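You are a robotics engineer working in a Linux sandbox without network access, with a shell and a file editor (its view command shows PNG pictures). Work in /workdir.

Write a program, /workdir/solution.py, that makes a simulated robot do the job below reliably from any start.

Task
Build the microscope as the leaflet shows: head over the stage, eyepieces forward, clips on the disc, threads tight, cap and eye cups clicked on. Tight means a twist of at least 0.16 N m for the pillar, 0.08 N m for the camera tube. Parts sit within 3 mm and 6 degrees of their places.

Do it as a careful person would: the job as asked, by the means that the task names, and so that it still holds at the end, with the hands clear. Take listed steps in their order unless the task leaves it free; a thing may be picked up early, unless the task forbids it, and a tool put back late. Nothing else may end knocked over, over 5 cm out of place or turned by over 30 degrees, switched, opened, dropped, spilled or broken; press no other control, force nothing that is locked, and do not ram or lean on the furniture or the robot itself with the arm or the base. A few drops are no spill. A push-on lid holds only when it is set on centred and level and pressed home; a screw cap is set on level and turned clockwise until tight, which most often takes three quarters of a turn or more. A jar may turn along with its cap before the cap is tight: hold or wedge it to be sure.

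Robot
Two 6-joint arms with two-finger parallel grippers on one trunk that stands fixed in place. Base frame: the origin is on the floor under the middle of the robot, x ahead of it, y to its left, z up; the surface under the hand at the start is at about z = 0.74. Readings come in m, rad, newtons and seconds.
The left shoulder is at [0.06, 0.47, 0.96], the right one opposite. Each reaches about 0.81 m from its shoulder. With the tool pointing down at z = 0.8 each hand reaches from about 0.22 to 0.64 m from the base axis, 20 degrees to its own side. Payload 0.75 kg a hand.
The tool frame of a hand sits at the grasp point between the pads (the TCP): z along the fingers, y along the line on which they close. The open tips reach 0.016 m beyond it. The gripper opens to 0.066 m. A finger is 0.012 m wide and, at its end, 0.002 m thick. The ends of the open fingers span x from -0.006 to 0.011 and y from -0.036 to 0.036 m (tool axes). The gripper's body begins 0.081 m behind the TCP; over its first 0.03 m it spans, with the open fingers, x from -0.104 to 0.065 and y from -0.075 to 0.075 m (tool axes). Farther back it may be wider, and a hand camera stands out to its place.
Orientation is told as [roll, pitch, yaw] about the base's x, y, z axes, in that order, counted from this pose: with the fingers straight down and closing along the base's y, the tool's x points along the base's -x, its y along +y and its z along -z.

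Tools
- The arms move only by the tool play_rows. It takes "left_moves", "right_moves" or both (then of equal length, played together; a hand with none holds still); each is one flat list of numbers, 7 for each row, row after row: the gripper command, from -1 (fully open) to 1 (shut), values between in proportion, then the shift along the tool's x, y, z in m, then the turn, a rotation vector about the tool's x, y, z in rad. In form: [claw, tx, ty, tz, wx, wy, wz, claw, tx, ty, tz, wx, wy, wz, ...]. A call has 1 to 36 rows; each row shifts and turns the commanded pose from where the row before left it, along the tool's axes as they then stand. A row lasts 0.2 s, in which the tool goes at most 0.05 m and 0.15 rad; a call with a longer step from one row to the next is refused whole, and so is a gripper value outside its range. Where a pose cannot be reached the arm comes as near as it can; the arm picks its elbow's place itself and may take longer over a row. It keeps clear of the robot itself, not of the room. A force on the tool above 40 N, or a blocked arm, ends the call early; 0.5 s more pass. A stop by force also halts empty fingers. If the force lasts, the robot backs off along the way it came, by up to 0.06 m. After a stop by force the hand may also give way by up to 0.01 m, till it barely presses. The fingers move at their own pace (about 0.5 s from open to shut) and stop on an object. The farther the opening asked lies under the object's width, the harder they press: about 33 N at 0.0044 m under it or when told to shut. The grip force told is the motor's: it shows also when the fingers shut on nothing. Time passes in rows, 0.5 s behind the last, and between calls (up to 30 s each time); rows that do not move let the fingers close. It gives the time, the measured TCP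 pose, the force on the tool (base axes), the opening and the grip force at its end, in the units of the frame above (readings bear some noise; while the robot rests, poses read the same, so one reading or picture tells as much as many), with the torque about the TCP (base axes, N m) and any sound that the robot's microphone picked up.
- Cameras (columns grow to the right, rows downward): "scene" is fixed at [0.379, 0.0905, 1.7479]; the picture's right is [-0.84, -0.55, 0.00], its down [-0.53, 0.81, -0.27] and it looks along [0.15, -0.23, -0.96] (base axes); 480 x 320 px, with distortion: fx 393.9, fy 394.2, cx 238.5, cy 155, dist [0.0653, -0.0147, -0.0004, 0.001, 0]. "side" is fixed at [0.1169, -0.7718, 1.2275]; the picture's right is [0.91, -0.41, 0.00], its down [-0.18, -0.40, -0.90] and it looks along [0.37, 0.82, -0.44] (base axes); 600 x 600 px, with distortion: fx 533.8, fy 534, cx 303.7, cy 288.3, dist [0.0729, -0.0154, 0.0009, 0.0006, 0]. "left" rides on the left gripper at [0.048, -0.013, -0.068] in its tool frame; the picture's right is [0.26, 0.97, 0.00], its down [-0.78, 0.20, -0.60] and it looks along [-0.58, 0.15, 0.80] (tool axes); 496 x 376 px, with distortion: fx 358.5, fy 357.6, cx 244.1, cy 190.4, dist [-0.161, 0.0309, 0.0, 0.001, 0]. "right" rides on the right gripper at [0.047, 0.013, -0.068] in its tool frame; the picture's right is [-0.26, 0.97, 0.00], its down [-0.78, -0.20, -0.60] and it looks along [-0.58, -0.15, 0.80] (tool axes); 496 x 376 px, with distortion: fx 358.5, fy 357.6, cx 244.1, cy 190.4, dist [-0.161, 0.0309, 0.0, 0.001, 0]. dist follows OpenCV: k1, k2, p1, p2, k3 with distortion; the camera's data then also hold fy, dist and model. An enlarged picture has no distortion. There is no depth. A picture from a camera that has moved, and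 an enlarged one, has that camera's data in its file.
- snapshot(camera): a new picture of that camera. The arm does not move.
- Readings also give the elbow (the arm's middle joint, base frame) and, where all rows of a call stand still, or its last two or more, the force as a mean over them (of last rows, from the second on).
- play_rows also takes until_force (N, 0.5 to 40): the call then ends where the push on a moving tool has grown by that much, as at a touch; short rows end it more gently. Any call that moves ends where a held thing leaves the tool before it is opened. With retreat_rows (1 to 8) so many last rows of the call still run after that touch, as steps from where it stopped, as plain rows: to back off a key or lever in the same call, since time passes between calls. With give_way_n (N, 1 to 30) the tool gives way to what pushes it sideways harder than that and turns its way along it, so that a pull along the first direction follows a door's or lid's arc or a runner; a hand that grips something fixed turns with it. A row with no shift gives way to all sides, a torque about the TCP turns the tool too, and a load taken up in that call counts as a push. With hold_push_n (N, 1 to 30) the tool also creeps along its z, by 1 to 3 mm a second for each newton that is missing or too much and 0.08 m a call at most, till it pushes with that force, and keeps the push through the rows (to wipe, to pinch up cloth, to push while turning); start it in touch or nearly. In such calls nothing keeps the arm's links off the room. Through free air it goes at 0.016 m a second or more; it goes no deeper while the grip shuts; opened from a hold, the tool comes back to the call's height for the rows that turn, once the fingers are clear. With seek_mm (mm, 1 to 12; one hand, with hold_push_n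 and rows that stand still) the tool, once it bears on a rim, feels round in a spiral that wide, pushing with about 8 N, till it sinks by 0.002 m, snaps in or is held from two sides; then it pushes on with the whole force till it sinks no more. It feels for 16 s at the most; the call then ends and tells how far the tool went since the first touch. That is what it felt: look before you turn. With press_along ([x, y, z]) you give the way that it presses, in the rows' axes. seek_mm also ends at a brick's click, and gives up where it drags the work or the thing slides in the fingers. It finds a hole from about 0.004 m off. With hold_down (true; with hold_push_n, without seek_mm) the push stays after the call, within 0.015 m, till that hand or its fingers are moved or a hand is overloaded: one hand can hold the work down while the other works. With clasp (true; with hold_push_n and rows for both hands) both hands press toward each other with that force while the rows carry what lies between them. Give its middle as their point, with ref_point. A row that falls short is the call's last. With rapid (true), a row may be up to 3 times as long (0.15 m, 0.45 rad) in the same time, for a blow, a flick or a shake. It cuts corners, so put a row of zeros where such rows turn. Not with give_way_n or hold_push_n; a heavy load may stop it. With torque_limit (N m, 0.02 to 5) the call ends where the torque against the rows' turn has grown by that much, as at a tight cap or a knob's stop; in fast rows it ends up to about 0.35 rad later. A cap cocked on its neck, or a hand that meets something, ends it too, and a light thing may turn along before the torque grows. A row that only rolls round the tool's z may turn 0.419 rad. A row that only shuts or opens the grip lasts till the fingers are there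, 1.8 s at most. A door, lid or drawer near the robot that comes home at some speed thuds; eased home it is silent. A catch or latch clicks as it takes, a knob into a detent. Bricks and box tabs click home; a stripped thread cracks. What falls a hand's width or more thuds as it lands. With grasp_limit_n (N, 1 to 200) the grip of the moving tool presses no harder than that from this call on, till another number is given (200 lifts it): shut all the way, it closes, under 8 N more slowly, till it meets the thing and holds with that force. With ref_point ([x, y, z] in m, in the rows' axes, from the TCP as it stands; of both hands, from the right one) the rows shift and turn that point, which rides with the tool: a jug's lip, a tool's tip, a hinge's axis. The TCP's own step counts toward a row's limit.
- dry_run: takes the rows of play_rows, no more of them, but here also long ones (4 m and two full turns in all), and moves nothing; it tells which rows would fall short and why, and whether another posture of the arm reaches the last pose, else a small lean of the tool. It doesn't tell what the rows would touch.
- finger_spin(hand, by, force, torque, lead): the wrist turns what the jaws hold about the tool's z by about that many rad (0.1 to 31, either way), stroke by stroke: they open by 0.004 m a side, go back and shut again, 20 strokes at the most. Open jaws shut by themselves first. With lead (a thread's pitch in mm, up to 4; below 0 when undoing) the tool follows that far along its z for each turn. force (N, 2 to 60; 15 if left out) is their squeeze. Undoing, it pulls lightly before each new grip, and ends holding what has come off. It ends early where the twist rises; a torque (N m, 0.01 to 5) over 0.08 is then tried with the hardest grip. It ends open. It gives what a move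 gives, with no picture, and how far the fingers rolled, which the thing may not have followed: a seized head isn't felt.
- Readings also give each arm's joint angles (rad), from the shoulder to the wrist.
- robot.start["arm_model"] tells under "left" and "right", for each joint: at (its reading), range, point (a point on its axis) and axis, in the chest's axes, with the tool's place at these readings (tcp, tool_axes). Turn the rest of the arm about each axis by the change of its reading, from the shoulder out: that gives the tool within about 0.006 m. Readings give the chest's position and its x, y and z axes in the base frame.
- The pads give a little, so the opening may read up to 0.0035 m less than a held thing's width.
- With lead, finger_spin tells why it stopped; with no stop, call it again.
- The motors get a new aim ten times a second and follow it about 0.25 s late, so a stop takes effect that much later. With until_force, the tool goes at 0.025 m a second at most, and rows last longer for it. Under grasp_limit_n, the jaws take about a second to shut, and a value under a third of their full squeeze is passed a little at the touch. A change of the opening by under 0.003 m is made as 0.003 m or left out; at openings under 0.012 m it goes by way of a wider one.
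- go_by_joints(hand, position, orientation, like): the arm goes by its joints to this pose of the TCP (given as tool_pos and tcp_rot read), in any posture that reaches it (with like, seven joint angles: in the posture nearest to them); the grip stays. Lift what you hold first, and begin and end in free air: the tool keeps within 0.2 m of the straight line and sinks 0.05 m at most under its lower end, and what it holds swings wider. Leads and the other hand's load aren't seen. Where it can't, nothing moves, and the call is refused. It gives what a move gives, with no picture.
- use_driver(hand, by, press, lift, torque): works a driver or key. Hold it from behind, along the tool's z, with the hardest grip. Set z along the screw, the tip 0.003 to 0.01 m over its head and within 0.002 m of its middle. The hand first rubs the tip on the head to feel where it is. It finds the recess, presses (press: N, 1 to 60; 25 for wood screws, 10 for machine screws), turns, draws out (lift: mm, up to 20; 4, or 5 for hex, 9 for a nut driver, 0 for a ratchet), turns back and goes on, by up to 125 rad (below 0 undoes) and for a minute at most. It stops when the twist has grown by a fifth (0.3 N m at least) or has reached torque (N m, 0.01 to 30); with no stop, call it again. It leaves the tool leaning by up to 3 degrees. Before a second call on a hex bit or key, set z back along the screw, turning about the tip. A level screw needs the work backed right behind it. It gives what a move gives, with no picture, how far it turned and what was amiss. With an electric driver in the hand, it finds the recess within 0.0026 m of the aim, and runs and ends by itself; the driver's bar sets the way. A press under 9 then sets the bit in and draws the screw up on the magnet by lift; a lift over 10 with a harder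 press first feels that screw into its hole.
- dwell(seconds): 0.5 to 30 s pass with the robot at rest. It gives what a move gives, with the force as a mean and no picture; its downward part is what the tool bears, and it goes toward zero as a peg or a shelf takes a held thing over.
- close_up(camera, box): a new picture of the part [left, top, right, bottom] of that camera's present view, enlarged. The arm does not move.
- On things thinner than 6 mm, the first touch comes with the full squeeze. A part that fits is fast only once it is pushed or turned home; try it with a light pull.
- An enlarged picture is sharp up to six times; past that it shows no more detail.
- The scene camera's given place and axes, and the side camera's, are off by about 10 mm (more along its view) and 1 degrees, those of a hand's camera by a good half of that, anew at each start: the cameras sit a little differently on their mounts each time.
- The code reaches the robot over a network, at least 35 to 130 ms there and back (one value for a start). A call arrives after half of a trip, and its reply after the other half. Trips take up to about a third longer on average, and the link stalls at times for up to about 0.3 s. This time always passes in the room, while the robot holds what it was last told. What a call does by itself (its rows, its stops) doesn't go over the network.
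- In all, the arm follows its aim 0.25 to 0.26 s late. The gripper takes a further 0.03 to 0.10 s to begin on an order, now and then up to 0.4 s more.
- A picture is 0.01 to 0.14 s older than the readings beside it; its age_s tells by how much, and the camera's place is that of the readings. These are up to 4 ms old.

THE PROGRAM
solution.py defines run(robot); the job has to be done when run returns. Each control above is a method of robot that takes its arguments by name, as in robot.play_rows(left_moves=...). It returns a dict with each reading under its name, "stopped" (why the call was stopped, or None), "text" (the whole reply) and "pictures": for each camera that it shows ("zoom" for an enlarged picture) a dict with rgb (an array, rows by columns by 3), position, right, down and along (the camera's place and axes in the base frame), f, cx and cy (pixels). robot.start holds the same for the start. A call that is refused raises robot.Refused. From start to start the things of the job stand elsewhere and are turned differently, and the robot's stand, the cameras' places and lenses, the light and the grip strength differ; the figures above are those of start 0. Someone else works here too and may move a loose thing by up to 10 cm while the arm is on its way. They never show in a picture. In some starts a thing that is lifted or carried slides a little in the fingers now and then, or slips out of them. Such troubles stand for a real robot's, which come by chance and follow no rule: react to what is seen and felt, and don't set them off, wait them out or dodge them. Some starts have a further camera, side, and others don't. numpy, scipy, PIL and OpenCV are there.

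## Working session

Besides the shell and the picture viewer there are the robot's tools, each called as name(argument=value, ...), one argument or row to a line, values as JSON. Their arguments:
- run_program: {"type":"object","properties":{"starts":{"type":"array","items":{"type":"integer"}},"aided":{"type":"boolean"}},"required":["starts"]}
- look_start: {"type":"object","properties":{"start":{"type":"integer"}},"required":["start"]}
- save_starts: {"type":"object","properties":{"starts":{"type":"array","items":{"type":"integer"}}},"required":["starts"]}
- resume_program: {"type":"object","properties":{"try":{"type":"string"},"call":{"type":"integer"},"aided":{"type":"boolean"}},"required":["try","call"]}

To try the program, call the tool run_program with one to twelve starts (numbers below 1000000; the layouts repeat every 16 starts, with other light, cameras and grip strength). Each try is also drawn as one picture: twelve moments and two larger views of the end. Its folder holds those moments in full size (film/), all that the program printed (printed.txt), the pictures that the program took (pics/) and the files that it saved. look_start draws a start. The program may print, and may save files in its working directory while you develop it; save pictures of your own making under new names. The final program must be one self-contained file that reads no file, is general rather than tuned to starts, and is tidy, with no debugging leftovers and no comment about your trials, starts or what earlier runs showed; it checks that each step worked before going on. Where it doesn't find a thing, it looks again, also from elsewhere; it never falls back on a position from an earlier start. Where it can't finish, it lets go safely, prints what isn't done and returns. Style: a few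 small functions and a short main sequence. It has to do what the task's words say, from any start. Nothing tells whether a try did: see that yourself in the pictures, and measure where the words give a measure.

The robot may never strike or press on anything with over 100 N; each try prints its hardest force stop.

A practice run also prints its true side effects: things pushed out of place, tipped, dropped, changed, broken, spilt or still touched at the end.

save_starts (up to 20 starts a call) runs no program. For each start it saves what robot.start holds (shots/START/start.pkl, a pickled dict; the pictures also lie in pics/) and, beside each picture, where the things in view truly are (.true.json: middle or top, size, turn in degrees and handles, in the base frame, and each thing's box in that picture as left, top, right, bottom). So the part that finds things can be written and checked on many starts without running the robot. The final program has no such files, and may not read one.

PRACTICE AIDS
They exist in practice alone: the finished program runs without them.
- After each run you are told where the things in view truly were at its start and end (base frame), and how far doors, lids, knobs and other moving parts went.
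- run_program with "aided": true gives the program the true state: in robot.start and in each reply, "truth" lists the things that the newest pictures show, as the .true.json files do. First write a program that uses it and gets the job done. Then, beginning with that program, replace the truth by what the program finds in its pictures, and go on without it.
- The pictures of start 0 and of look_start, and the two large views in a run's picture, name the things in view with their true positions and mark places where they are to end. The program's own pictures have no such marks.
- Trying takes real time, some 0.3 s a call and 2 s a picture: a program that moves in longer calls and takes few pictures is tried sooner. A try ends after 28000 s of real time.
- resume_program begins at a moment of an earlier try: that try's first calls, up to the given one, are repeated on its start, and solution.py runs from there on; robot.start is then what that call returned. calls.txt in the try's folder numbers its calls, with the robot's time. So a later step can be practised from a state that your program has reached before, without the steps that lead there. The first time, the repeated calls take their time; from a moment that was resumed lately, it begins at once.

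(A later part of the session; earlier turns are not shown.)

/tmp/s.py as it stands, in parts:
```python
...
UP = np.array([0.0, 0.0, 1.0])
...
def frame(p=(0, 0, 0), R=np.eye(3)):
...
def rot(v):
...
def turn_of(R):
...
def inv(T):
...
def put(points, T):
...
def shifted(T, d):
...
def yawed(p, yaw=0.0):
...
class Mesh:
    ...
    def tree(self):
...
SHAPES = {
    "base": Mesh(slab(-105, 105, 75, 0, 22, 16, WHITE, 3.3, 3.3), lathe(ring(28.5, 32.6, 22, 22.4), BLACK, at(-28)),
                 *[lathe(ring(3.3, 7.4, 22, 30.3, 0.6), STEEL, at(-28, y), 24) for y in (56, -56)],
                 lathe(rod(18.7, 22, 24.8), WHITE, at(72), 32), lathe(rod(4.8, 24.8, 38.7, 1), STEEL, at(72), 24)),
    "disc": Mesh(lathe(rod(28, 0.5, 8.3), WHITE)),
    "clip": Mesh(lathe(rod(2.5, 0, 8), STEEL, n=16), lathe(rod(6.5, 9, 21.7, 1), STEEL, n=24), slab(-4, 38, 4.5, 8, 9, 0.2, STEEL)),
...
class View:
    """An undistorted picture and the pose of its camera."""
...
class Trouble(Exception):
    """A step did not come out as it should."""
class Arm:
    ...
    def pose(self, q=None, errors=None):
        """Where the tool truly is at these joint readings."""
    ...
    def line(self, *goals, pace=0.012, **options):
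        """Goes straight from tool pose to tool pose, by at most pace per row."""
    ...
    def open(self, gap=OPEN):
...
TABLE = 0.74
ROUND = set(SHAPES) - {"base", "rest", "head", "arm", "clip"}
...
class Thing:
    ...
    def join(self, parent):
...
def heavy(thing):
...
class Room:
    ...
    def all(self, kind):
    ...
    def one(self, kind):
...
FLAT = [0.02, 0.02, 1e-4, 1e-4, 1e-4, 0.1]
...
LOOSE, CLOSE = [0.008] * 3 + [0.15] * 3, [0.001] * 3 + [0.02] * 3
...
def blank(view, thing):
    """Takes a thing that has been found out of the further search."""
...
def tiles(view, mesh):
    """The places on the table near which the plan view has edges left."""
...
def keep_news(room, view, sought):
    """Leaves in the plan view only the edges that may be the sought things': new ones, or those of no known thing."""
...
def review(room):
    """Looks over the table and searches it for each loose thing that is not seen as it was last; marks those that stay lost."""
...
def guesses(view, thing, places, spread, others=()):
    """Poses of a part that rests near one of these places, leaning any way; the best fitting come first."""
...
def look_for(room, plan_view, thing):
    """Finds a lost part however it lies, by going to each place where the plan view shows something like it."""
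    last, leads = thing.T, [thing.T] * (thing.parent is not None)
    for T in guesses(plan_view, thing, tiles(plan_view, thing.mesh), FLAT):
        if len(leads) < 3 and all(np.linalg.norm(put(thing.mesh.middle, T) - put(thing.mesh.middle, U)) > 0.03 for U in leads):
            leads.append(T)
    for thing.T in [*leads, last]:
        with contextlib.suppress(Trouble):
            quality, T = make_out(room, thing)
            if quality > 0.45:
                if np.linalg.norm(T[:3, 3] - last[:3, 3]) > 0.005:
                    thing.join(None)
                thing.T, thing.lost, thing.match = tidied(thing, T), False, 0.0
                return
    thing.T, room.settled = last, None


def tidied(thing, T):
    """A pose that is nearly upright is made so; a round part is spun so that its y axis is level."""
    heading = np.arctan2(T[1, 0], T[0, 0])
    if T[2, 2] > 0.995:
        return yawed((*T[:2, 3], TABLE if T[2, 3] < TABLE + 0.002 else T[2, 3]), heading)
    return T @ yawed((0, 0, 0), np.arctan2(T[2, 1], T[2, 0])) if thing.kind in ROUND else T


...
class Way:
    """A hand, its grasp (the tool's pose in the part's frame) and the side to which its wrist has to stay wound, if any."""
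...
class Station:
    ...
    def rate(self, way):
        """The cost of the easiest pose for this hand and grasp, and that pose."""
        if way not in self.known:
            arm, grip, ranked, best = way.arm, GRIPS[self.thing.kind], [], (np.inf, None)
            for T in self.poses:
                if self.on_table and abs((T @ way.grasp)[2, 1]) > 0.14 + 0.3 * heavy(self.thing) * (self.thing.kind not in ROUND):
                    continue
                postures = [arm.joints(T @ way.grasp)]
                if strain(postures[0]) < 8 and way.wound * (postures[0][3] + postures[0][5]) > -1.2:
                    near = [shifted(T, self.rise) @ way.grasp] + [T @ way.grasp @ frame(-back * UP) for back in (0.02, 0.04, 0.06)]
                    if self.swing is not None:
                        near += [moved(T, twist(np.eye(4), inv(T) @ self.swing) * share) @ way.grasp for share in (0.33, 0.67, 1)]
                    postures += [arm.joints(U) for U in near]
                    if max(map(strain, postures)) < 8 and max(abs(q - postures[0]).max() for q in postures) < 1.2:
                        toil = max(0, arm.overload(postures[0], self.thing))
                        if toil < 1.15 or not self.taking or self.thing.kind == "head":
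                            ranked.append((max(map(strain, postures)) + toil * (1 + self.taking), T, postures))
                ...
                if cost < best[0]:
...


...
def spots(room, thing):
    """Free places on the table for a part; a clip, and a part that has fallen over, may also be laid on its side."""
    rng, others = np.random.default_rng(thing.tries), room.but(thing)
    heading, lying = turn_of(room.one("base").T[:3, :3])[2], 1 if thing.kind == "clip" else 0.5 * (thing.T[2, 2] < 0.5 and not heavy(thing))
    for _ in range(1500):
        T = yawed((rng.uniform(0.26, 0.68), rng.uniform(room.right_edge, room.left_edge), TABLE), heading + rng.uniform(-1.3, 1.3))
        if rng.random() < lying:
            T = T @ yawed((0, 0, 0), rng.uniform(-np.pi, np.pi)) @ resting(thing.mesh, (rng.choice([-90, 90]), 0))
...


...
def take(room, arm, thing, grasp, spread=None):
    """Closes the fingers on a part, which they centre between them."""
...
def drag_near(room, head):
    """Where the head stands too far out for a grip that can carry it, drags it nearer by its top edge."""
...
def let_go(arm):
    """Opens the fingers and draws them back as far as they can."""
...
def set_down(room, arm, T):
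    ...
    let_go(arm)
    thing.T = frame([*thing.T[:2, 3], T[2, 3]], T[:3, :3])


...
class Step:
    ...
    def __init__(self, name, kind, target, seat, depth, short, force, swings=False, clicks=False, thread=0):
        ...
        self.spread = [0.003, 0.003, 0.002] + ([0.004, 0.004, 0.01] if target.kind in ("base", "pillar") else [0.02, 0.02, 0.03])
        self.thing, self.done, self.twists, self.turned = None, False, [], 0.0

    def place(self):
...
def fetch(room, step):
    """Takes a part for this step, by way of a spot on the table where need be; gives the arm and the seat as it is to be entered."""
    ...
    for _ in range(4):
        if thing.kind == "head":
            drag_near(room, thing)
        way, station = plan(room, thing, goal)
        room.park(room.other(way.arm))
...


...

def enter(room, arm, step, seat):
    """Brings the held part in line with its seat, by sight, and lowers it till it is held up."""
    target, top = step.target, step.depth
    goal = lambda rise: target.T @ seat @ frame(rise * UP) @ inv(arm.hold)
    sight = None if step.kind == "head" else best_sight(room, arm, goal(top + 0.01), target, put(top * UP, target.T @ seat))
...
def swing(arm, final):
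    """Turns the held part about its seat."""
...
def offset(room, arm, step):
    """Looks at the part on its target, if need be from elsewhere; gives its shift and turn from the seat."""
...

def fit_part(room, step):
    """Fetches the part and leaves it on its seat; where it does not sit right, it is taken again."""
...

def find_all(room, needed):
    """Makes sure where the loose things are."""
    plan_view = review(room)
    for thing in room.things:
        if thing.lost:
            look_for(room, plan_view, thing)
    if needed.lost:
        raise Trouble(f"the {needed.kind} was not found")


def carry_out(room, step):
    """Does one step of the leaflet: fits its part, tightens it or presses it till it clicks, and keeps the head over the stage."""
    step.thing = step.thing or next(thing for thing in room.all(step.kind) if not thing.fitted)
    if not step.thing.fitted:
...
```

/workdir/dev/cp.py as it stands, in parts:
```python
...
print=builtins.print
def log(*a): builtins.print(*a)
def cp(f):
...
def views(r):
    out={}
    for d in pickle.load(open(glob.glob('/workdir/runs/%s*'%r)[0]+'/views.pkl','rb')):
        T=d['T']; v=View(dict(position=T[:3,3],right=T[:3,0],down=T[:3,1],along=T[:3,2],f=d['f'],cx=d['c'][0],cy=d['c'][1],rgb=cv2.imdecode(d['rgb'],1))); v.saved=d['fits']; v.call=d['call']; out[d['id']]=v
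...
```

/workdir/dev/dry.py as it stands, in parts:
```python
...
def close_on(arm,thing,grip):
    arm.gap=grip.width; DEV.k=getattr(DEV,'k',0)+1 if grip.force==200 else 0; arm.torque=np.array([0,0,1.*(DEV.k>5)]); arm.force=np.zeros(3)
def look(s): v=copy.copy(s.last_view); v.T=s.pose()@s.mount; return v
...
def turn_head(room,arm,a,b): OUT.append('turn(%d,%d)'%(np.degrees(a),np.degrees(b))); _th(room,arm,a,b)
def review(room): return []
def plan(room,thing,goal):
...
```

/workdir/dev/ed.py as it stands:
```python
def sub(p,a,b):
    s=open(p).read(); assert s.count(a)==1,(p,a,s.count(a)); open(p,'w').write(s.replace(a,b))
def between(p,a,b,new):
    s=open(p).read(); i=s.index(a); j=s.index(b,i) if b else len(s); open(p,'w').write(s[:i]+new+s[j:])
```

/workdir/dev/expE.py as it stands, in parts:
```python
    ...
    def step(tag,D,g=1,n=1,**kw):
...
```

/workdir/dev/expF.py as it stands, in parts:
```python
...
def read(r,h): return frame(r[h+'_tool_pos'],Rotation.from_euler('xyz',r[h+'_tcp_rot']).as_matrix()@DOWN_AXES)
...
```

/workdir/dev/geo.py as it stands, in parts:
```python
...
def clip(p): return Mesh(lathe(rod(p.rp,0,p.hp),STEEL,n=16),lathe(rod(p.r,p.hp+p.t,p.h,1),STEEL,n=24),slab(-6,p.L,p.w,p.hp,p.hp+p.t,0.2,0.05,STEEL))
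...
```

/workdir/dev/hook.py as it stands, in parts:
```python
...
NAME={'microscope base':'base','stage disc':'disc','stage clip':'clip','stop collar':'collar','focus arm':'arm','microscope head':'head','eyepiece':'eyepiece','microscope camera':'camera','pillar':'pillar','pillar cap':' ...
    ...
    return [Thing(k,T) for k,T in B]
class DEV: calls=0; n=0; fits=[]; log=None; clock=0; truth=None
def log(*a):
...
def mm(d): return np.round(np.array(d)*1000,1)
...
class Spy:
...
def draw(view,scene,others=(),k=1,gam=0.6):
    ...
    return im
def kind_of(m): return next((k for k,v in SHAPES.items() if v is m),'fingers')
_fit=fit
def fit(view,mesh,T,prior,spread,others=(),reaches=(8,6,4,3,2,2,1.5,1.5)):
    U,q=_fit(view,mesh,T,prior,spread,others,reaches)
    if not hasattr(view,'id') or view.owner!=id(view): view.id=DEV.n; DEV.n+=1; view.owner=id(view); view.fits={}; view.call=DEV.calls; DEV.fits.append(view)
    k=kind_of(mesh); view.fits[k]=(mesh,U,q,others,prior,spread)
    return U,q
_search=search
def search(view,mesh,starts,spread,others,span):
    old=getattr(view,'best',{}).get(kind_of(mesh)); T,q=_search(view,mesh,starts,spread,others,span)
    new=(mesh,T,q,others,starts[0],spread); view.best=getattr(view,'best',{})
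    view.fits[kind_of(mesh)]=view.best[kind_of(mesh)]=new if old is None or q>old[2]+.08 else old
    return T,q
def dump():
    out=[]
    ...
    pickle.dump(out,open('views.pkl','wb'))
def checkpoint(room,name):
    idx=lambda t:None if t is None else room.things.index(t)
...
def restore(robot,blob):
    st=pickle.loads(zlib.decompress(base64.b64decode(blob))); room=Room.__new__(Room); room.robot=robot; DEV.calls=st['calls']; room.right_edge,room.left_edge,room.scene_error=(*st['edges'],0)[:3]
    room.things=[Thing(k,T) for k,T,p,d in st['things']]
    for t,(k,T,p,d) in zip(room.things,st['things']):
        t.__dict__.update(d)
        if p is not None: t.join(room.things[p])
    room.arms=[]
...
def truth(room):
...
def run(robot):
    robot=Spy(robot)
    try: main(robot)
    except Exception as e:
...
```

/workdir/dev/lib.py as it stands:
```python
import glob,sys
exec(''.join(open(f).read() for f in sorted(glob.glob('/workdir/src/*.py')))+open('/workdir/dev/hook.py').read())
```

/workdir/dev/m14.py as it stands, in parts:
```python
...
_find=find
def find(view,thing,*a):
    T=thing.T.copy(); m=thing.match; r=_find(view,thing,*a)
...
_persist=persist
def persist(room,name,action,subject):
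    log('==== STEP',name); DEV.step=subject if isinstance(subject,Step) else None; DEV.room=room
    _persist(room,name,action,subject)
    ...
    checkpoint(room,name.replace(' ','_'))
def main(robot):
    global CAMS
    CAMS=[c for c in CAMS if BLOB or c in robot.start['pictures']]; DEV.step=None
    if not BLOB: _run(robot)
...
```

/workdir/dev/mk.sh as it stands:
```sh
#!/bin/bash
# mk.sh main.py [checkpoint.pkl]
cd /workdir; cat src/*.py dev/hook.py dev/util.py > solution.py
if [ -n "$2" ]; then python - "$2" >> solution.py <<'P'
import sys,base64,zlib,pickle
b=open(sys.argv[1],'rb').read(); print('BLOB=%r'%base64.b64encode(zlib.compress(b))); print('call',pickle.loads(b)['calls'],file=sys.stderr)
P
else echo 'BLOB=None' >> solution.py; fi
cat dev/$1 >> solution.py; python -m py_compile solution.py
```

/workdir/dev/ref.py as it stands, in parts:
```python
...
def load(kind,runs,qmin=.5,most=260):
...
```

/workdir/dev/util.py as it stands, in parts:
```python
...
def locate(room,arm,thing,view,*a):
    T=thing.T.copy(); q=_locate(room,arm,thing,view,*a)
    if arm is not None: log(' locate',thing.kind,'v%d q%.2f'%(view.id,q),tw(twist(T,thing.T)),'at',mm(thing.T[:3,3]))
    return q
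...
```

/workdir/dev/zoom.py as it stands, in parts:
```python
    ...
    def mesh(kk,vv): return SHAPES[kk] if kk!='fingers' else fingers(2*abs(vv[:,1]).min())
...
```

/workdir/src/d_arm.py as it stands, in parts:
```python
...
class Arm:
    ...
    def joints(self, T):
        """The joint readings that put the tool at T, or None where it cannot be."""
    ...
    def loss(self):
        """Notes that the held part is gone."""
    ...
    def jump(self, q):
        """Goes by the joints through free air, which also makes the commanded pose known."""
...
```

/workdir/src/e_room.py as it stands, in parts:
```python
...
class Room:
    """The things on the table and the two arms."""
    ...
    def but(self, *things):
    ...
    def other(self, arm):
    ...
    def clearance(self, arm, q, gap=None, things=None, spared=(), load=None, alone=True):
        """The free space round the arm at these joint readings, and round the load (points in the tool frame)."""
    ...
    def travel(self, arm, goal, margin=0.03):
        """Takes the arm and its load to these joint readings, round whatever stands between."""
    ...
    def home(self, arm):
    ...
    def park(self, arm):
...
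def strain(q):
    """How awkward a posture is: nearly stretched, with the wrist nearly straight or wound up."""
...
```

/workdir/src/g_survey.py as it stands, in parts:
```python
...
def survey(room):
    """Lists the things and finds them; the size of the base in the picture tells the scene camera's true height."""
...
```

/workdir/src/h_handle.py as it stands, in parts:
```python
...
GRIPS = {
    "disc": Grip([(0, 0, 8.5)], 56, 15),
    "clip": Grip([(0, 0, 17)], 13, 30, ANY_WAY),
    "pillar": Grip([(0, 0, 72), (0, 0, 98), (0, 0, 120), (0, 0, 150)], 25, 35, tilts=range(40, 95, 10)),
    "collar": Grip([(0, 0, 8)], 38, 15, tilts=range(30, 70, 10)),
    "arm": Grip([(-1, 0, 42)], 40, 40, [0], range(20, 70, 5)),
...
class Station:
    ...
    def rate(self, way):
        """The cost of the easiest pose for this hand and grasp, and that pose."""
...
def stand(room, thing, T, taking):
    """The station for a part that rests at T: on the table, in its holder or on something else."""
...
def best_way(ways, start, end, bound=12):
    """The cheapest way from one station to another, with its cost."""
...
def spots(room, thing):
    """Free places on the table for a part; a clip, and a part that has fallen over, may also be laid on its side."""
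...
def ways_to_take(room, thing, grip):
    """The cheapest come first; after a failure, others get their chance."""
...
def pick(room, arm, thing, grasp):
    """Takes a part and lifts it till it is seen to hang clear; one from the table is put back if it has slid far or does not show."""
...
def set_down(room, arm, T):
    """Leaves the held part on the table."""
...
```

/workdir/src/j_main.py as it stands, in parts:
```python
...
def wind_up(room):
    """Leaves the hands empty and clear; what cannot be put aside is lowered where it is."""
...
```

```bash
cd /workdir; cat > /tmp/e3.py <<'P'
exec(open('/workdir/dev/ed.py').read())
A,B,C,D,E,F,G,H,I,J=['/workdir/src/%s.py'%n for n in 'a_kin b_shapes c_vision d_arm e_room f_calib g_survey h_handle i_build j_main'.split()]
sub(H,'0.14 + 0.3 * heavy(self.thing) * (self.thing.kind not in ROUND):','(0.44 if self.thing.kind in ("head", "arm") else 0.14):')
sub(H,'''    heading, lying = turn_of(room.one("base").T[:3, :3])[2], 1 if thing.kind == "clip" else 0.5 * (thing.T[2, 2] < 0.5 and not heavy(thing))
''','''    heading, may_lie = turn_of(room.one("base").T[:3, :3])[2], thing.T[2, 2] < 0.5
''')
sub(H,'if rng.random() < lying:','if may_lie and rng.random() < 0.5:')
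sub(H,'''"""Free places on the table for a part; a clip, and a part that has fallen over, may also be laid on its side."""''','''"""Free places on the table for a part; one that has fallen over may also be laid on its side."""''')
sub(H,'''    thing.T = frame([*thing.T[:2, 3], T[2, 3]], T[:3, :3])''','''    thing.T = frame([*thing.T[:2, 3], T[2, 3]], T[:3, :3])
    thing.lost = thing.kind == "clip" or not thing.upright''')
between(J,'def find_all(room, needed):','def carry_out','')
s=open(G).read()+'''

def find_all(room, needed):
    """Makes sure where the loose things are."""
    plan_view = review(room)
    for thing in room.things:
        if thing.lost:
            look_for(room, plan_view, thing)
    if needed.lost:
        raise Trouble(f"the {needed.kind} was not found")
'''; open(G,'w').write(s)
sub(I,'''        if thing.kind == "head":
            drag_near(room, thing)
''','''        if thing.lost:
            find_all(room, thing)
        if thing.kind == "head":
            drag_near(room, thing)
''')
sub(I,'self.thing, self.done, self.twists, self.turned = None, False, [], 0.0','self.thing, self.way, self.entry, self.done, self.twists, self.turned = None, None, None, False, [], 0.0')
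between(J,'def fit_part(room, step):','\n\ndef carry_out','''def leave(arm, step, swung):
    """Lets go of a part on its seat, and notes how it was held."""
    if swung:
        swing(arm, step.place())
    step.way = Way(arm, 0, inv(arm.hold))
    let_go(arm)


def fit_part(room, step):
    """Fetches the part, unless it is on its seat already, and leaves it there; where it does not sit right, it is taken again."""
    thing = step.thing
    if step.way is None or np.linalg.norm((inv(step.place()) @ thing.T)[:3, 3] / [0.008, 0.008, step.depth + 0.012]) > 1:
        arm, step.entry = fetch(room, step)
        enter(room, arm, step)
        leave(arm, step, step.kind == "arm")
    for tries in range(4):
        arm = step.way.arm
        miss = offset(room, arm, step)
        seated = np.linalg.norm(miss[:2]) < 0.002 + 0.0003 * tries and miss[2] - step.thread < 0.0025 + 0.002 * step.clicks \\
            and np.linalg.norm(miss[3:5]) < 0.07
        if step.done or seated and (step.kind != "clip" or abs(miss[5]) < 0.045 + 0.01 * tries):
            return thing.join(step.target)
        take(room, arm, thing, step.way.grasp, [0.002] * 3 + [0.03, 0.03, 0.1])
        if not seated:
            arm.line(shifted(arm.pose(), (step.depth + 0.015 - miss[2]) * step.place()[:3, 2]), pace=0.005)
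            enter(room, arm, step)
        leave(arm, step, step.kind in ("arm", "clip"))
    raise Trouble(f"the {step.kind} does not sit right")
''')
sub(I,'def enter(room, arm, step, seat):','def enter(room, arm, step):')
sub(I,'    target, top = step.target, step.depth\n','    target, seat, top = step.target, step.entry, step.depth\n')
# round parts keep their spin when they are looked for, so that a noted grasp stays valid
sub(G,'''                thing.T, thing.lost, thing.match = tidied(thing, T), False, 0.0
''','''                thing.T, thing.lost, thing.match = tidied(thing, T, last), False, 0.0
''')
between(G,'def tidied(thing, T):','\n\ndef find_all','''def tidied(thing, T, last):
    """A pose that is nearly upright is made so; a round part keeps its last spin near its last place, and else has its y axis level."""
    if thing.kind in ROUND:
        toward = last[:3, 0] if T[:3, 2] @ last[:3, 2] > 0.99 else UP
        T = T @ yawed((0, 0, 0), np.arctan2(toward @ T[:3, 1], toward @ T[:3, 0]))
    if T[2, 2] > 0.995:
        T = yawed((*T[:2, 3], TABLE if T[2, 3] < TABLE + 0.002 else T[2, 3]), np.arctan2(T[1, 0], T[0, 0]))
    return T
''')
P
python /tmp/e3.py; python - <<'P'
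exec(open('/workdir/dev/ed.py').read())
K='/workdir/dev/hook.py'
between(K,'_fit=fit\n','_search=search','''_fit=fit
cv2.setNumThreads(1)
def fit(view,mesh,T,prior,spread,others=(),reaches=(8,6,4,3,2,2,1.5,1.5)):
    U,q=_fit(view,mesh,T,prior,spread,others,reaches)
    if not hasattr(view,'id') or view.owner!=id(view):
        view.id=DEV.n; DEV.n+=1; view.owner=id(view); view.fits={}; view.call=DEV.calls; DEV.fits.append(view)
        while len(DEV.fits)>3: flush(DEV.fits.pop(0))
    k=kind_of(mesh); view.fits[k]=(mesh,U,q,others,prior,spread)
    return U,q
''')
between(K,'def dump():','def checkpoint','''def flush(v):
    if not DEV.save: return
    im=draw(v,[f[:2] for f in v.fits.values()],list(v.fits.values())[0][3])
    cv2.putText(im,'%d c%d '%(v.id,v.call)+' '.join('%s %.2f'%(k,f[2]) for k,f in v.fits.items()),(60,12),0,0.45,(0,255,255),1)
    cv2.imwrite('v%03d.jpg'%v.id,im,[1,92])
    with open('views.pkl','ab') as o: pickle.dump(dict(id=v.id,call=v.call,rgb=cv2.imencode('.png',v.rgb)[1],T=v.T,f=v.f,c=v.centre,fits={k:(f[1],f[2],[(kind_of(m),T,m.v if kind_of(m)=='fingers' else None) for m,T in f[3]],f[4],f[5]) for k,f in v.fits.items()}),o)
def dump():
    while DEV.fits: flush(DEV.fits.pop(0))
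''')
sub(K,"class DEV: calls=0;","class DEV: save=False; calls=0;")
sub(K,"    robot=Spy(robot)\n","    robot=Spy(robot); DEV.save=True\n")
sub(K,"def kind_of(m): return next((k for k,v in SHAPES.items() if v is m),'fingers')","def kind_of(m): return next((k for k,v in SHAPES.items() if v is m),None) or next((k for k,v in SHAPES.items() if v.v.shape==m.v.shape and (v.tone==m.tone).all()),'fingers')")
sub(K,"room.robot=robot; DEV.calls=st['calls'];","room.robot=robot; room.settled=None; DEV.calls=st['calls'];")
sub(K,"        t.__dict__.update(d)\n","        t.__dict__.update(d); t.match=t.match if t.match<9 else 0.\n")
s=open(K).read()+'''_look_for=look_for
def look_for(room,view,thing):
    t=time.process_time(); log('LOOKFOR',thing.kind,mm(thing.T[:3,3])); _look_for(room,view,thing); log('LOOKED',thing.kind,'LOST' if thing.lost else '',mm(put(thing.mesh.middle,thing.T)),'axis',thing.T[:3,2],'cpu %.0f'%(time.process_time()-t),true_of(room,thing))
def true_of(room,thing):
    c=[t for t in (truth(room) if DEV.truth else []) if NAME[t['name']]==thing.kind]
    if not c: return ''
    t=min(c,key=lambda t:np.linalg.norm(t['centre']-put(thing.mesh.middle,thing.T))); return 'TRUE %s tilt %d'%(mm(t['centre']),t['tilt'])
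_make_out=make_out
def make_out(room,thing):
    T=thing.T; DEV.quiet=True
    try: q,U=_make_out(room,thing)
    finally: DEV.quiet=False
    log(' make_out',mm(put(thing.mesh.middle,T)),T[:3,2],'-> q%.2f'%q,mm(put(thing.mesh.middle,U)),U[:3,2]); return q,U
DEV.quiet=False
'''
open(K,'w').write(s)
sub('/workdir/dev/util.py',"    if arm is not None: log(' locate'","    if arm is not None and not DEV.quiet: log(' locate'")
sub('/workdir/dev/cp.py',"    for d in pickle.load(open(glob.glob('/workdir/runs/%s*'%r)[0]+'/views.pkl','rb')):","    for d in records(glob.glob('/workdir/runs/%s*'%r)[0]+'/views.pkl'):")
open('/workdir/dev/cp.py','a').write('''def records(f):
    f=open(f,'rb')
    while True:
        try: d=pickle.load(f)
        except EOFError: return
        yield from d if isinstance(d,list) else [d]
def load_view(f):
    d=pickle.load(open(f[:-4]+'.pkl','rb')); T=d['T']
    return View(dict(position=T[:3,3],right=T[:3,0],down=T[:3,1],along=T[:3,2],f=d['f'],cx=d['c'][0],cy=d['c'][1],rgb=cv2.imread(f)[:,:,::-1].copy())),d
''')
P
ls runs/051_start32/o*.jpg runs/051_start43/o*.jpg runs/051_start37/o*.jpg runs/051_start34/o*.jpg | sed 's/runs.051_start//' | tr '\n' ' '
cat > /tmp/t.py <<'P'
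exec(open('/workdir/dev/cp.py').read())
ims=[]
for s,a,b,kind,c in ((32,1056,1084,'camera','camera_tube'),(43,242,329,'pillar','right_stage_clip'),(37,1327,1420,'cup','right_eyepiece'),(34,0,940,'head','pillar_cap')):
    fs=sorted(glob.glob('runs/051_start%d/o*.jpg'%s)); n=[int(f[-8:-4]) for f in fs]
    fb=fs[np.argmin(abs(np.array(n)-b))]; fa=fs[np.argmin(abs(np.array(n)-a))] if a else fs[fs.index(fb)-1]
    room=cp('runs/051_start%d/cp_%s.pkl'%(s,c)); room.settled=load_view(fa)[0].slopes; v,d=load_view(fb)
    keep_news(room,v,[]); thing=room.one(kind); t=time.time(); tl=tiles(v,thing.mesh)
    G=guesses(v,thing,tl,FLAT); print(s,fa[-8:],fb[-8:],len(tl),'%.0fs'%(time.time()-t))
    for T in G[:3]: print('  ',mm(put(thing.mesh.middle,T)),T[:3,2])
    im=draw(v,[(thing.mesh,inv(v.T)@G[0])]); m=np.linalg.norm(v.slopes,axis=2)>.55; im[m]=(im[m]//2+[0,127,0]); ims.append(im)
cv2.imwrite('pics/m.png',np.vstack([np.hstack(ims[:2]),np.hstack(ims[2:])]))
P
python /tmp/t.py
```

```text
32/o0008.jpg 32/o0014.jpg 32/o0020.jpg 32/o0047.jpg 32/o0053.jpg 32/o0080.jpg 32/o0086.jpg 32/o0149.jpg 32/o0204.jpg 32/o0260.jpg 32/o0461.jpg 32/o0535.jpg 32/o0616.jpg 32/o0667.jpg 32/o0701.jpg 32/o0858.jpg 32/o1056.jpg 32/o1084.jpg 32/o1095.jpg 32/o1107.jpg 32/o1118.jpg 32/o1129.jpg 34/o0006.jpg 34/o0010.jpg 34/o0014.jpg 34/o0039.jpg 34/o0043.jpg 34/o0068.jpg 34/o0072.jpg 34/o0234.jpg 34/o0304.jpg 34/o0360.jpg 34/o0574.jpg 34/o0666.jpg 34/o0809.jpg 34/o0903.jpg 34/o0940.jpg 37/o0008.jpg 37/o0014.jpg 37/o0020.jpg 37/o0046.jpg 37/o0052.jpg 37/o0080.jpg 37/o0086.jpg 37/o0137.jpg 37/o0199.jpg 37/o0273.jpg 37/o0486.jpg 37/o0567.jpg 37/o0653.jpg 37/o0712.jpg 37/o0873.jpg 37/o1088.jpg 37/o1170.jpg 37/o1262.jpg 37/o1325.jpg 37/o1357.jpg 37/o1389.jpg 37/o1422.jpg 37/o1433.jpg 37/o1444.jpg 43/o0008.jpg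 43/o0014.jpg 43/o0020.jpg 43/o0046.jpg 43/o0052.jpg 43/o0079.jpg 43/o0085.jpg 43/o0136.jpg 43/o0190.jpg 43/o0242.jpg 43/o0329.jpg 43/o0341.jpg 43/o0353.jpg 43/o0366.jpg 32 1056.jpg 1084.jpg 22 11s
   [ 667.8 -200.3  760. ] [-0.87  0.5  -0.  ]
   [ 661.8 -197.6  770.4] [-0.66  0.25 -0.71]
   [ 662.9 -195.5  770.4] [-0.59  0.39 -0.71]
43 0242.jpg 0329.jpg 47 36s
   [ 529.8 -228.2  754. ] [ 0.99  0.1  -0.  ]
   [ 529.8 -220.8  764.6] [ 0.98 -0.01 -0.17]
   [ 581.1 -223.6  764.6] [-0.98 -0.09 -0.17]
37 1325.jpg 1422.jpg 6 4s
   [ 349.6 -152.7  748.4] [-0. -0. -1.]
   [ 349.6 -152.7  748.5] [-0. -0. -1.]
   [ 348.2 -151.9  758.3] [-0.22 -0.84  0.5 ]
34 0903.jpg 0940.jpg 29 65s
   [339.2 -77.1 799.6] [ 0. -0.  1.]
   [677.2  42.6 800.6] [-0.25  0.06  0.97]
   [328.9 -84.2 803.6] [-0.14  0.22  0.97]
```

View /workdir/pics/m.png

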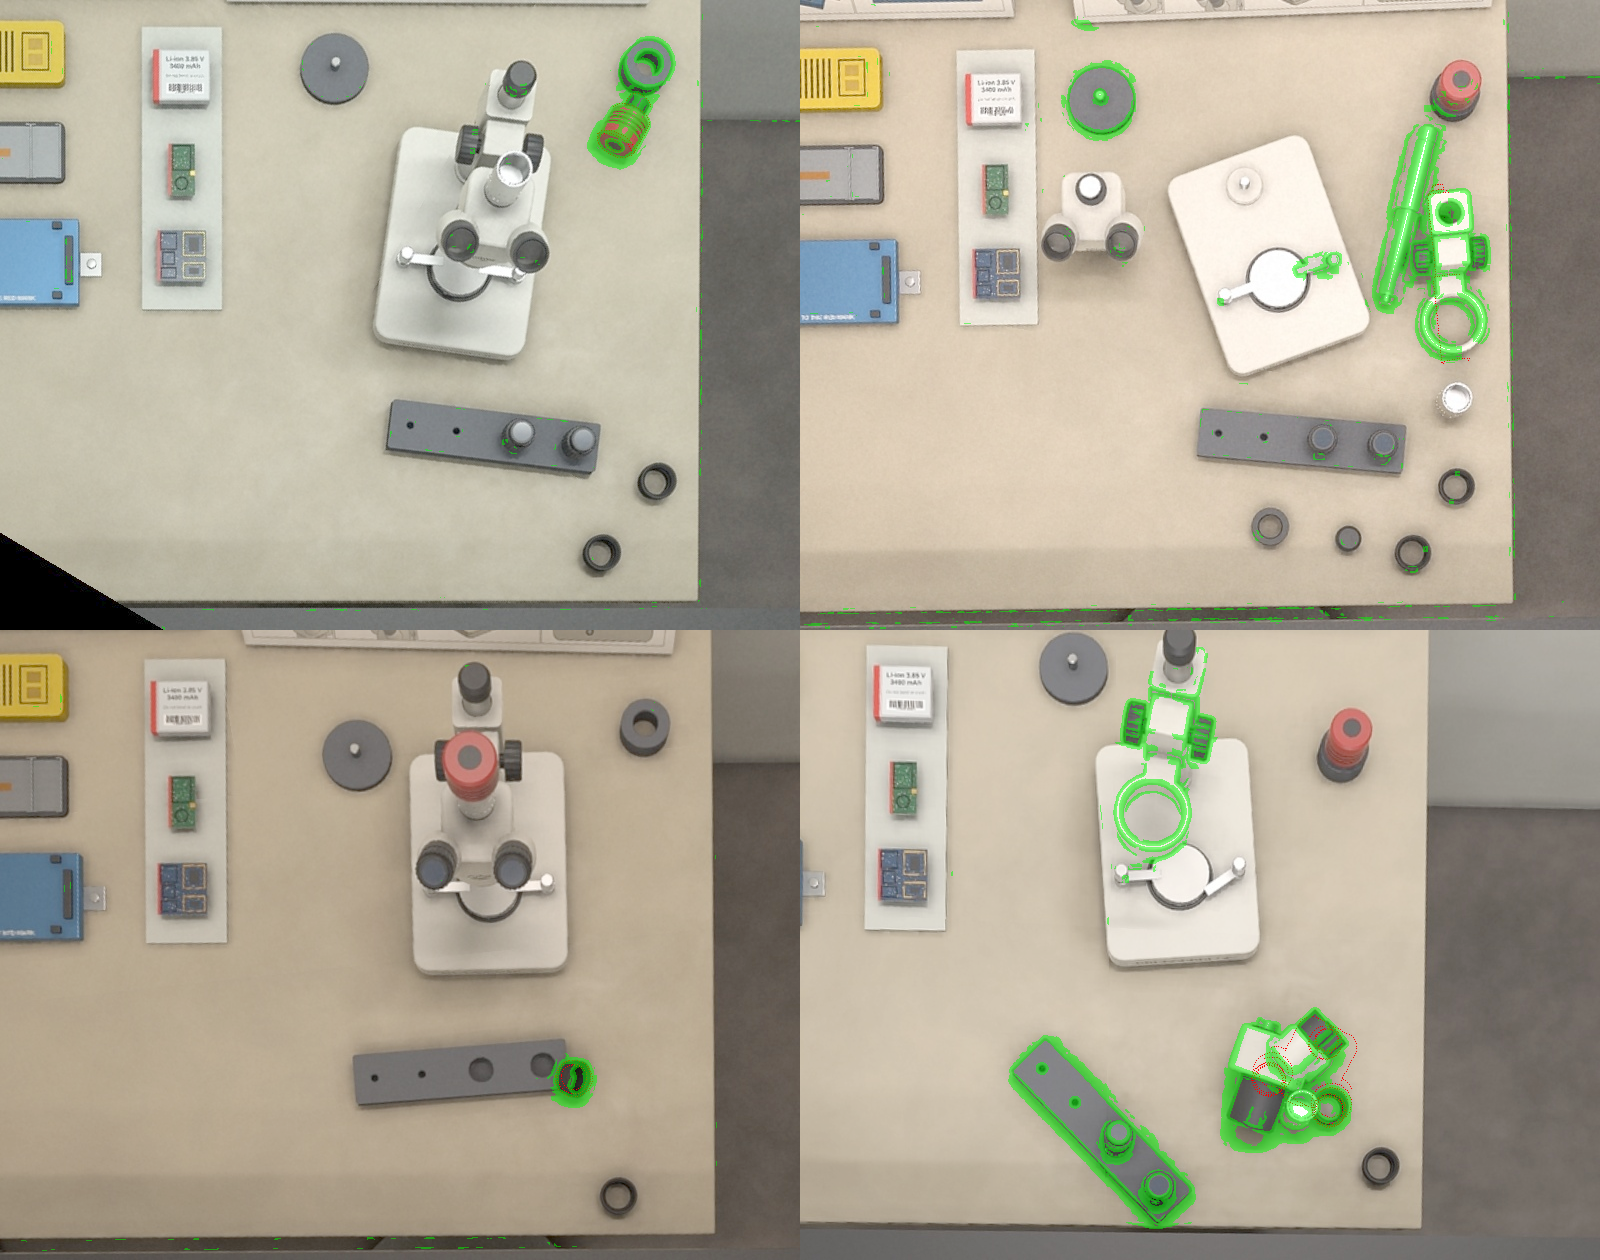

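```bash
cd /workdir; cat > /tmp/e4.py <<'P'
exec(open('/workdir/dev/ed.py').read())
A,B,C,D,E,F,G,H,I,J=['/workdir/src/%s.py'%n for n in 'a_kin b_shapes c_vision d_arm e_room f_calib g_survey h_handle i_build j_main'.split()]
between(G,'def keep_news(','\n\ndef review','''def keep_news(room, view, sought):
    """Leaves in the plan view only the edges that may be the sought things': new ones that belong to no known thing."""
    if room.settled is not None:
        change = (cv2.blur(np.linalg.norm(view.slopes - room.settled, axis=2), (3, 3)) > 0.3).astype(np.uint8)
        view.slopes *= cv2.dilate(cv2.erode(change, np.ones((3, 3))), np.ones((7, 7)))[..., None]
    for thing in room.things:
        may_bear = room.settled is not None and thing.kind in ("base", "disc", "rest", "foot")
        if thing not in sought and thing.parent not in sought and not may_bear:
            blank(view, thing)
''')
P
python /tmp/e4.py; cat > /tmp/t.py <<'P'
exec(open('/workdir/dev/cp.py').read())
ims=[]
for s,a,b,kind,c in ((32,1056,1084,'camera','camera_tube'),(43,242,329,'pillar','right_stage_clip')):
    fa,fb=('runs/051_start%d/o%04d.jpg'%(s,k) for k in (a,b))
    room=cp('runs/051_start%d/cp_%s.pkl'%(s,c)); overview=lambda room:load_view(F)[0]; F=fa
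    for t in room.things: t.lost=False
    review(room); F=fb; thing=room.one(kind); thing.lost=True; thing.join(None); v=review(room)
    t=time.time(); tl=tiles(v,thing.mesh)
    G=guesses(v,thing,tl,FLAT); print(s,fa[-8:],fb[-8:],len(tl),'%.0fs'%(time.time()-t),[t.kind for t in room.things if t.lost])
    for T in G[:3]: print('  ',mm(put(thing.mesh.middle,T)),T[:3,2],fit(v,thing.mesh,inv(v.T)@T,inv(v.T)@T,CLOSE)[1])
    im=draw(v,[(thing.mesh,inv(v.T)@G[0])]); m=np.linalg.norm(v.slopes,axis=2)>.55; im[m,1]=200; ims.append(im[:400,400:])
cv2.imwrite('pics/m.png',cv2.resize(np.hstack(ims),None,fx=1.5,fy=1.5))
P
python /tmp/t.py
```

```text
32 1056.jpg 1084.jpg 4 3s ['camera']
   [ 667.8 -200.3  760. ] [-0.87  0.5  -0.  ] 0.6443877360157921
   [ 649.2 -188.8  766.5] [ 0.57 -0.3   0.77] 0.5375358930248014
   [ 661.8 -197.6  770.4] [-0.66  0.25 -0.71] 0.5006949504622932
43 0242.jpg 0329.jpg 34 27s ['pillar']
   [ 587.  -184.9  754. ] [-0.97  0.25 -0.  ] 0.45249168939014855
   [ 574.9 -193.7  769.2] [-0.95  0.26  0.17] 0.3966390874454254
   [ 587.9 -179.   764.6] [-0.98  0.09 -0.17] 0.3748868051038767
```

View /workdir/pics/m.png

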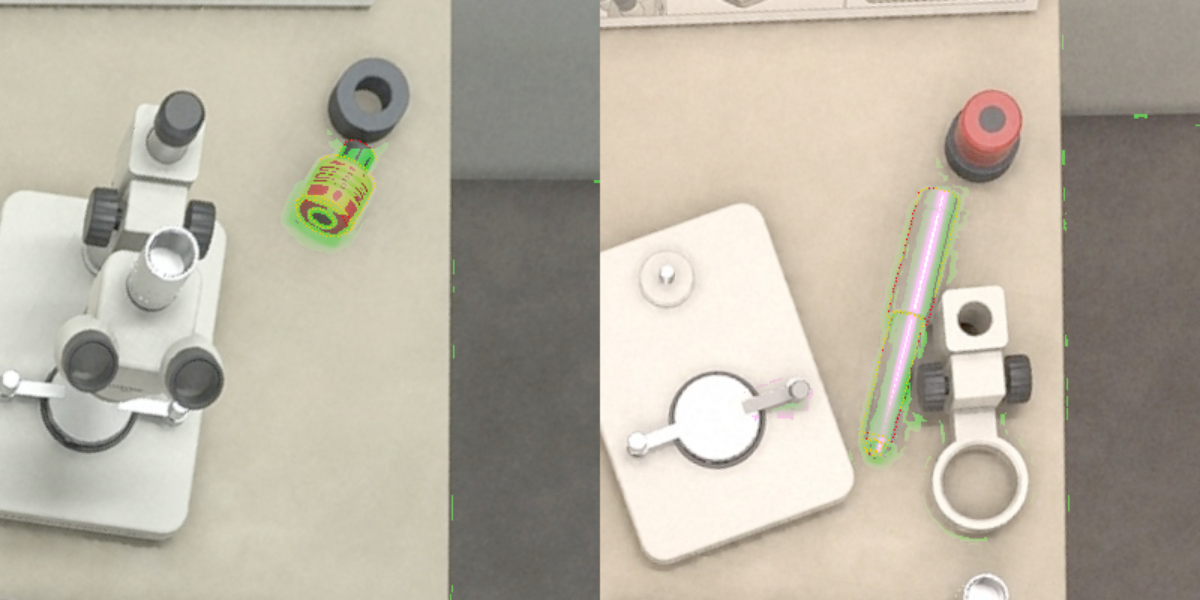

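```bash
cd /workdir; cat > dev/m15.py <<'P'
exec(open('/workdir/dev/m14.py').read().split('def main(robot)')[0]) if False else None
def upright_goal(room,thing):
    T0=thing.T; thing.T=frame(T0[:3,3]); S=list(itertools.islice(spots(room,thing),400)); thing.T=T0
    S=sorted(S,key=lambda T:np.linalg.norm(T[:2,3]-[.36,-.02])-3*min(.03,min(t.mesh.tree.query(put(put(thing.mesh.middle,T),inv(t.T)))[0] for t in room.but(thing))-thing.mesh.radius))
    return stand(room,thing,S[0],False)
def restand(room,thing):
    find_all(room,thing); thing.tries+=1
    for _ in range(4):
        if thing.lost: find_all(room,thing)
        goal=upright_goal(room,thing); way,st=plan(room,thing,goal); room.park(room.other(way.arm))
        pick(room,way.arm,thing,way.grasp); set_down(room,way.arm,st.rate(way)[1])
        if st is goal: thing.lost=False; log('STOOD',thing.kind,mm(put(thing.mesh.middle,thing.T)),true_of(room,thing)); return
    raise Trouble('too many hops')
def drop(room,thing):
    find_all(room,thing); thing.tries+=1; rng=np.random.default_rng(int(DEV.calls*7+DEV.clock))
    st=stand(room,thing,thing.T,True); way=best_way(ways_to_take(room,thing,GRIPS[thing.kind]),st,st)[1]; thing.T=st.rate(way)[1]; arm=way.arm
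    room.park(room.other(arm)); pick(room,arm,thing,way.grasp)
    for _ in range(200):
        T=arm.pose()@arm.hold; c=put(thing.mesh.middle,T); a=rng.uniform(0,6.3); tip=rng.uniform(.1,1.1 if thing.kind not in('disc','collar','arm','head') else .35)
        d=np.r_[np.clip([.42,-.03]-c[:2],-.06,.06)*rng.uniform(0,1),rng.uniform(0.01,.06)]
        U=frame(c+d,rot(tip*np.array([np.cos(a),np.sin(a),0])))@frame(-c)@arm.pose(); q=arm.joints(U)
        if strain(q)<4 and abs(q-arm.q).max()<1.5 and room.clearance(arm,q,load=put(thing.mesh.coarse,arm.hold))>.012: break
    room.travel(arm,q,.01); arm.open(); log('DROP',thing.kind,'tip %.0f'%np.degrees(tip),arm.loss()); room.robot.dwell(seconds=2)
def main(robot):
    global CAMS
    CAMS=[c for c in CAMS if c in robot.start['pictures']]; DEV.step=None; room=DEV.room=Room(robot)
    for arm in room.arms: arm.jump(room.home(arm))
    survey(room)
    for arm in room.arms: _persist(room,'cal',set_up,arm)
    kinds=KINDS[:]; np.random.default_rng(int(DEV.clock*100)).shuffle(kinds)
    for kind in kinds:
        thing=room.one(kind); log('==== STEP',kind)
        try:
            _persist(room,'drop '+kind,drop,thing); log('FELL',true_of(room,thing)); checkpoint(room,kind); _persist(room,'restand '+kind,restand,thing)
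        except Trouble as e: print('GAVE UP',e); thing.lost=False
    wind_up(room)
KINDS=['cap','cup','tube','collar','eyepiece','camera','clip','pillar','disc']
P
sed -i 1d dev/m15.py; python - <<'P'
s=open('/workdir/dev/m14.py').read().split('def main(robot)')[0]
open('/workdir/dev/m15.py','r+').write(s+open('/workdir/dev/m15.py').read())
P
sed -i 's/^def main(robot):/def main(robot):/' dev/m15.py; bash dev/mk.sh m15.py; sed -i 's/^def find(view,thing,\*a):/def find(view,thing,*a):/' dev/m14.py; head -c 600 dev/m15.py; sed -i 's/^def review(room): return \[\]/def review(room): return None\ndef find_all(room,t): pass/' dev/dry.py; sed -i 's/arm.torque=np.array(\[0,0,1.\*(DEV.k>5)\])/arm.torque=np.array([0,0,1.*(DEV.k>15)])/' dev/dry.py; timeout 560 python dev/dry.py 9 | cut -c1-700
```

```text
import builtins
def print(*a): log("PRINT",*a); builtins.print(*a)
def log(*a):
    if DEV.log is None: DEV.log=open('log.txt','w')
    builtins.print('[%d %.0fs]'%(DEV.calls,DEV.clock),*a,file=DEV.log,flush=True)
_overview=overview
def overview(room):
    v=_overview(room); cv2.imwrite('o%04d.jpg'%DEV.calls,v.rgb[:,:,::-1],[1,95]); v.id=-1; v.owner=id(v); v.fits={}
    pickle.dump(dict(T=v.T,f=v.f,c=v.centre,err=room.scene_error,truth=DEV.truth,things=[(t.kind,t.T,t.match,t.parent and room.things.index(t.parent)) for t in room.things]),open('o%04d.pkl'%DEV.calls,'wb')); return v
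_find=find
de9 | dis R30^(1.2) | cli L30^(1.2) | cli R20^(1.1) | pil L60^>[ov 1.1 -0.4]@0,150 lean12 R50^(1.5)[ov -3.4 0.2]@0,72 lean16 | col R30^> R50(1.5) | arm R30^> R55^(2.2)[ov -0.6 0.6] | cap R20^> R50(1.2) | hea raise1.84 haul90/t29(23) L15>[ov 0.4 0.1]@12,70 haul20/t15(18) R25(2.4)[ov -1.0 1.1]@17,72 turn(-19,-36) | tub R40^(1.2) | cam R50^(1.0) | eye R10(0.7) | eye R0(0.7) | cup R20^(0.9) | cup R0(0.7) 90s
```

```bash
cd /workdir; bash dev/mk.sh m15.py; tail -5 solution.py | cut -c1-160; wc -l solution.py; grep -c "def main" solution.py
```

```text
        try:
            _persist(room,'drop '+kind,drop,thing); log('FELL',true_of(room,thing)); checkpoint(room,kind); _persist(room,'restand '+kind,restand,thing)
        except Trouble as e: print('GAVE UP',e); thing.lost=False
    wind_up(room)
KINDS=['cap','cup','tube','collar','eyepiece','camera','clip','pillar','disc']
2126 solution.py
1
```

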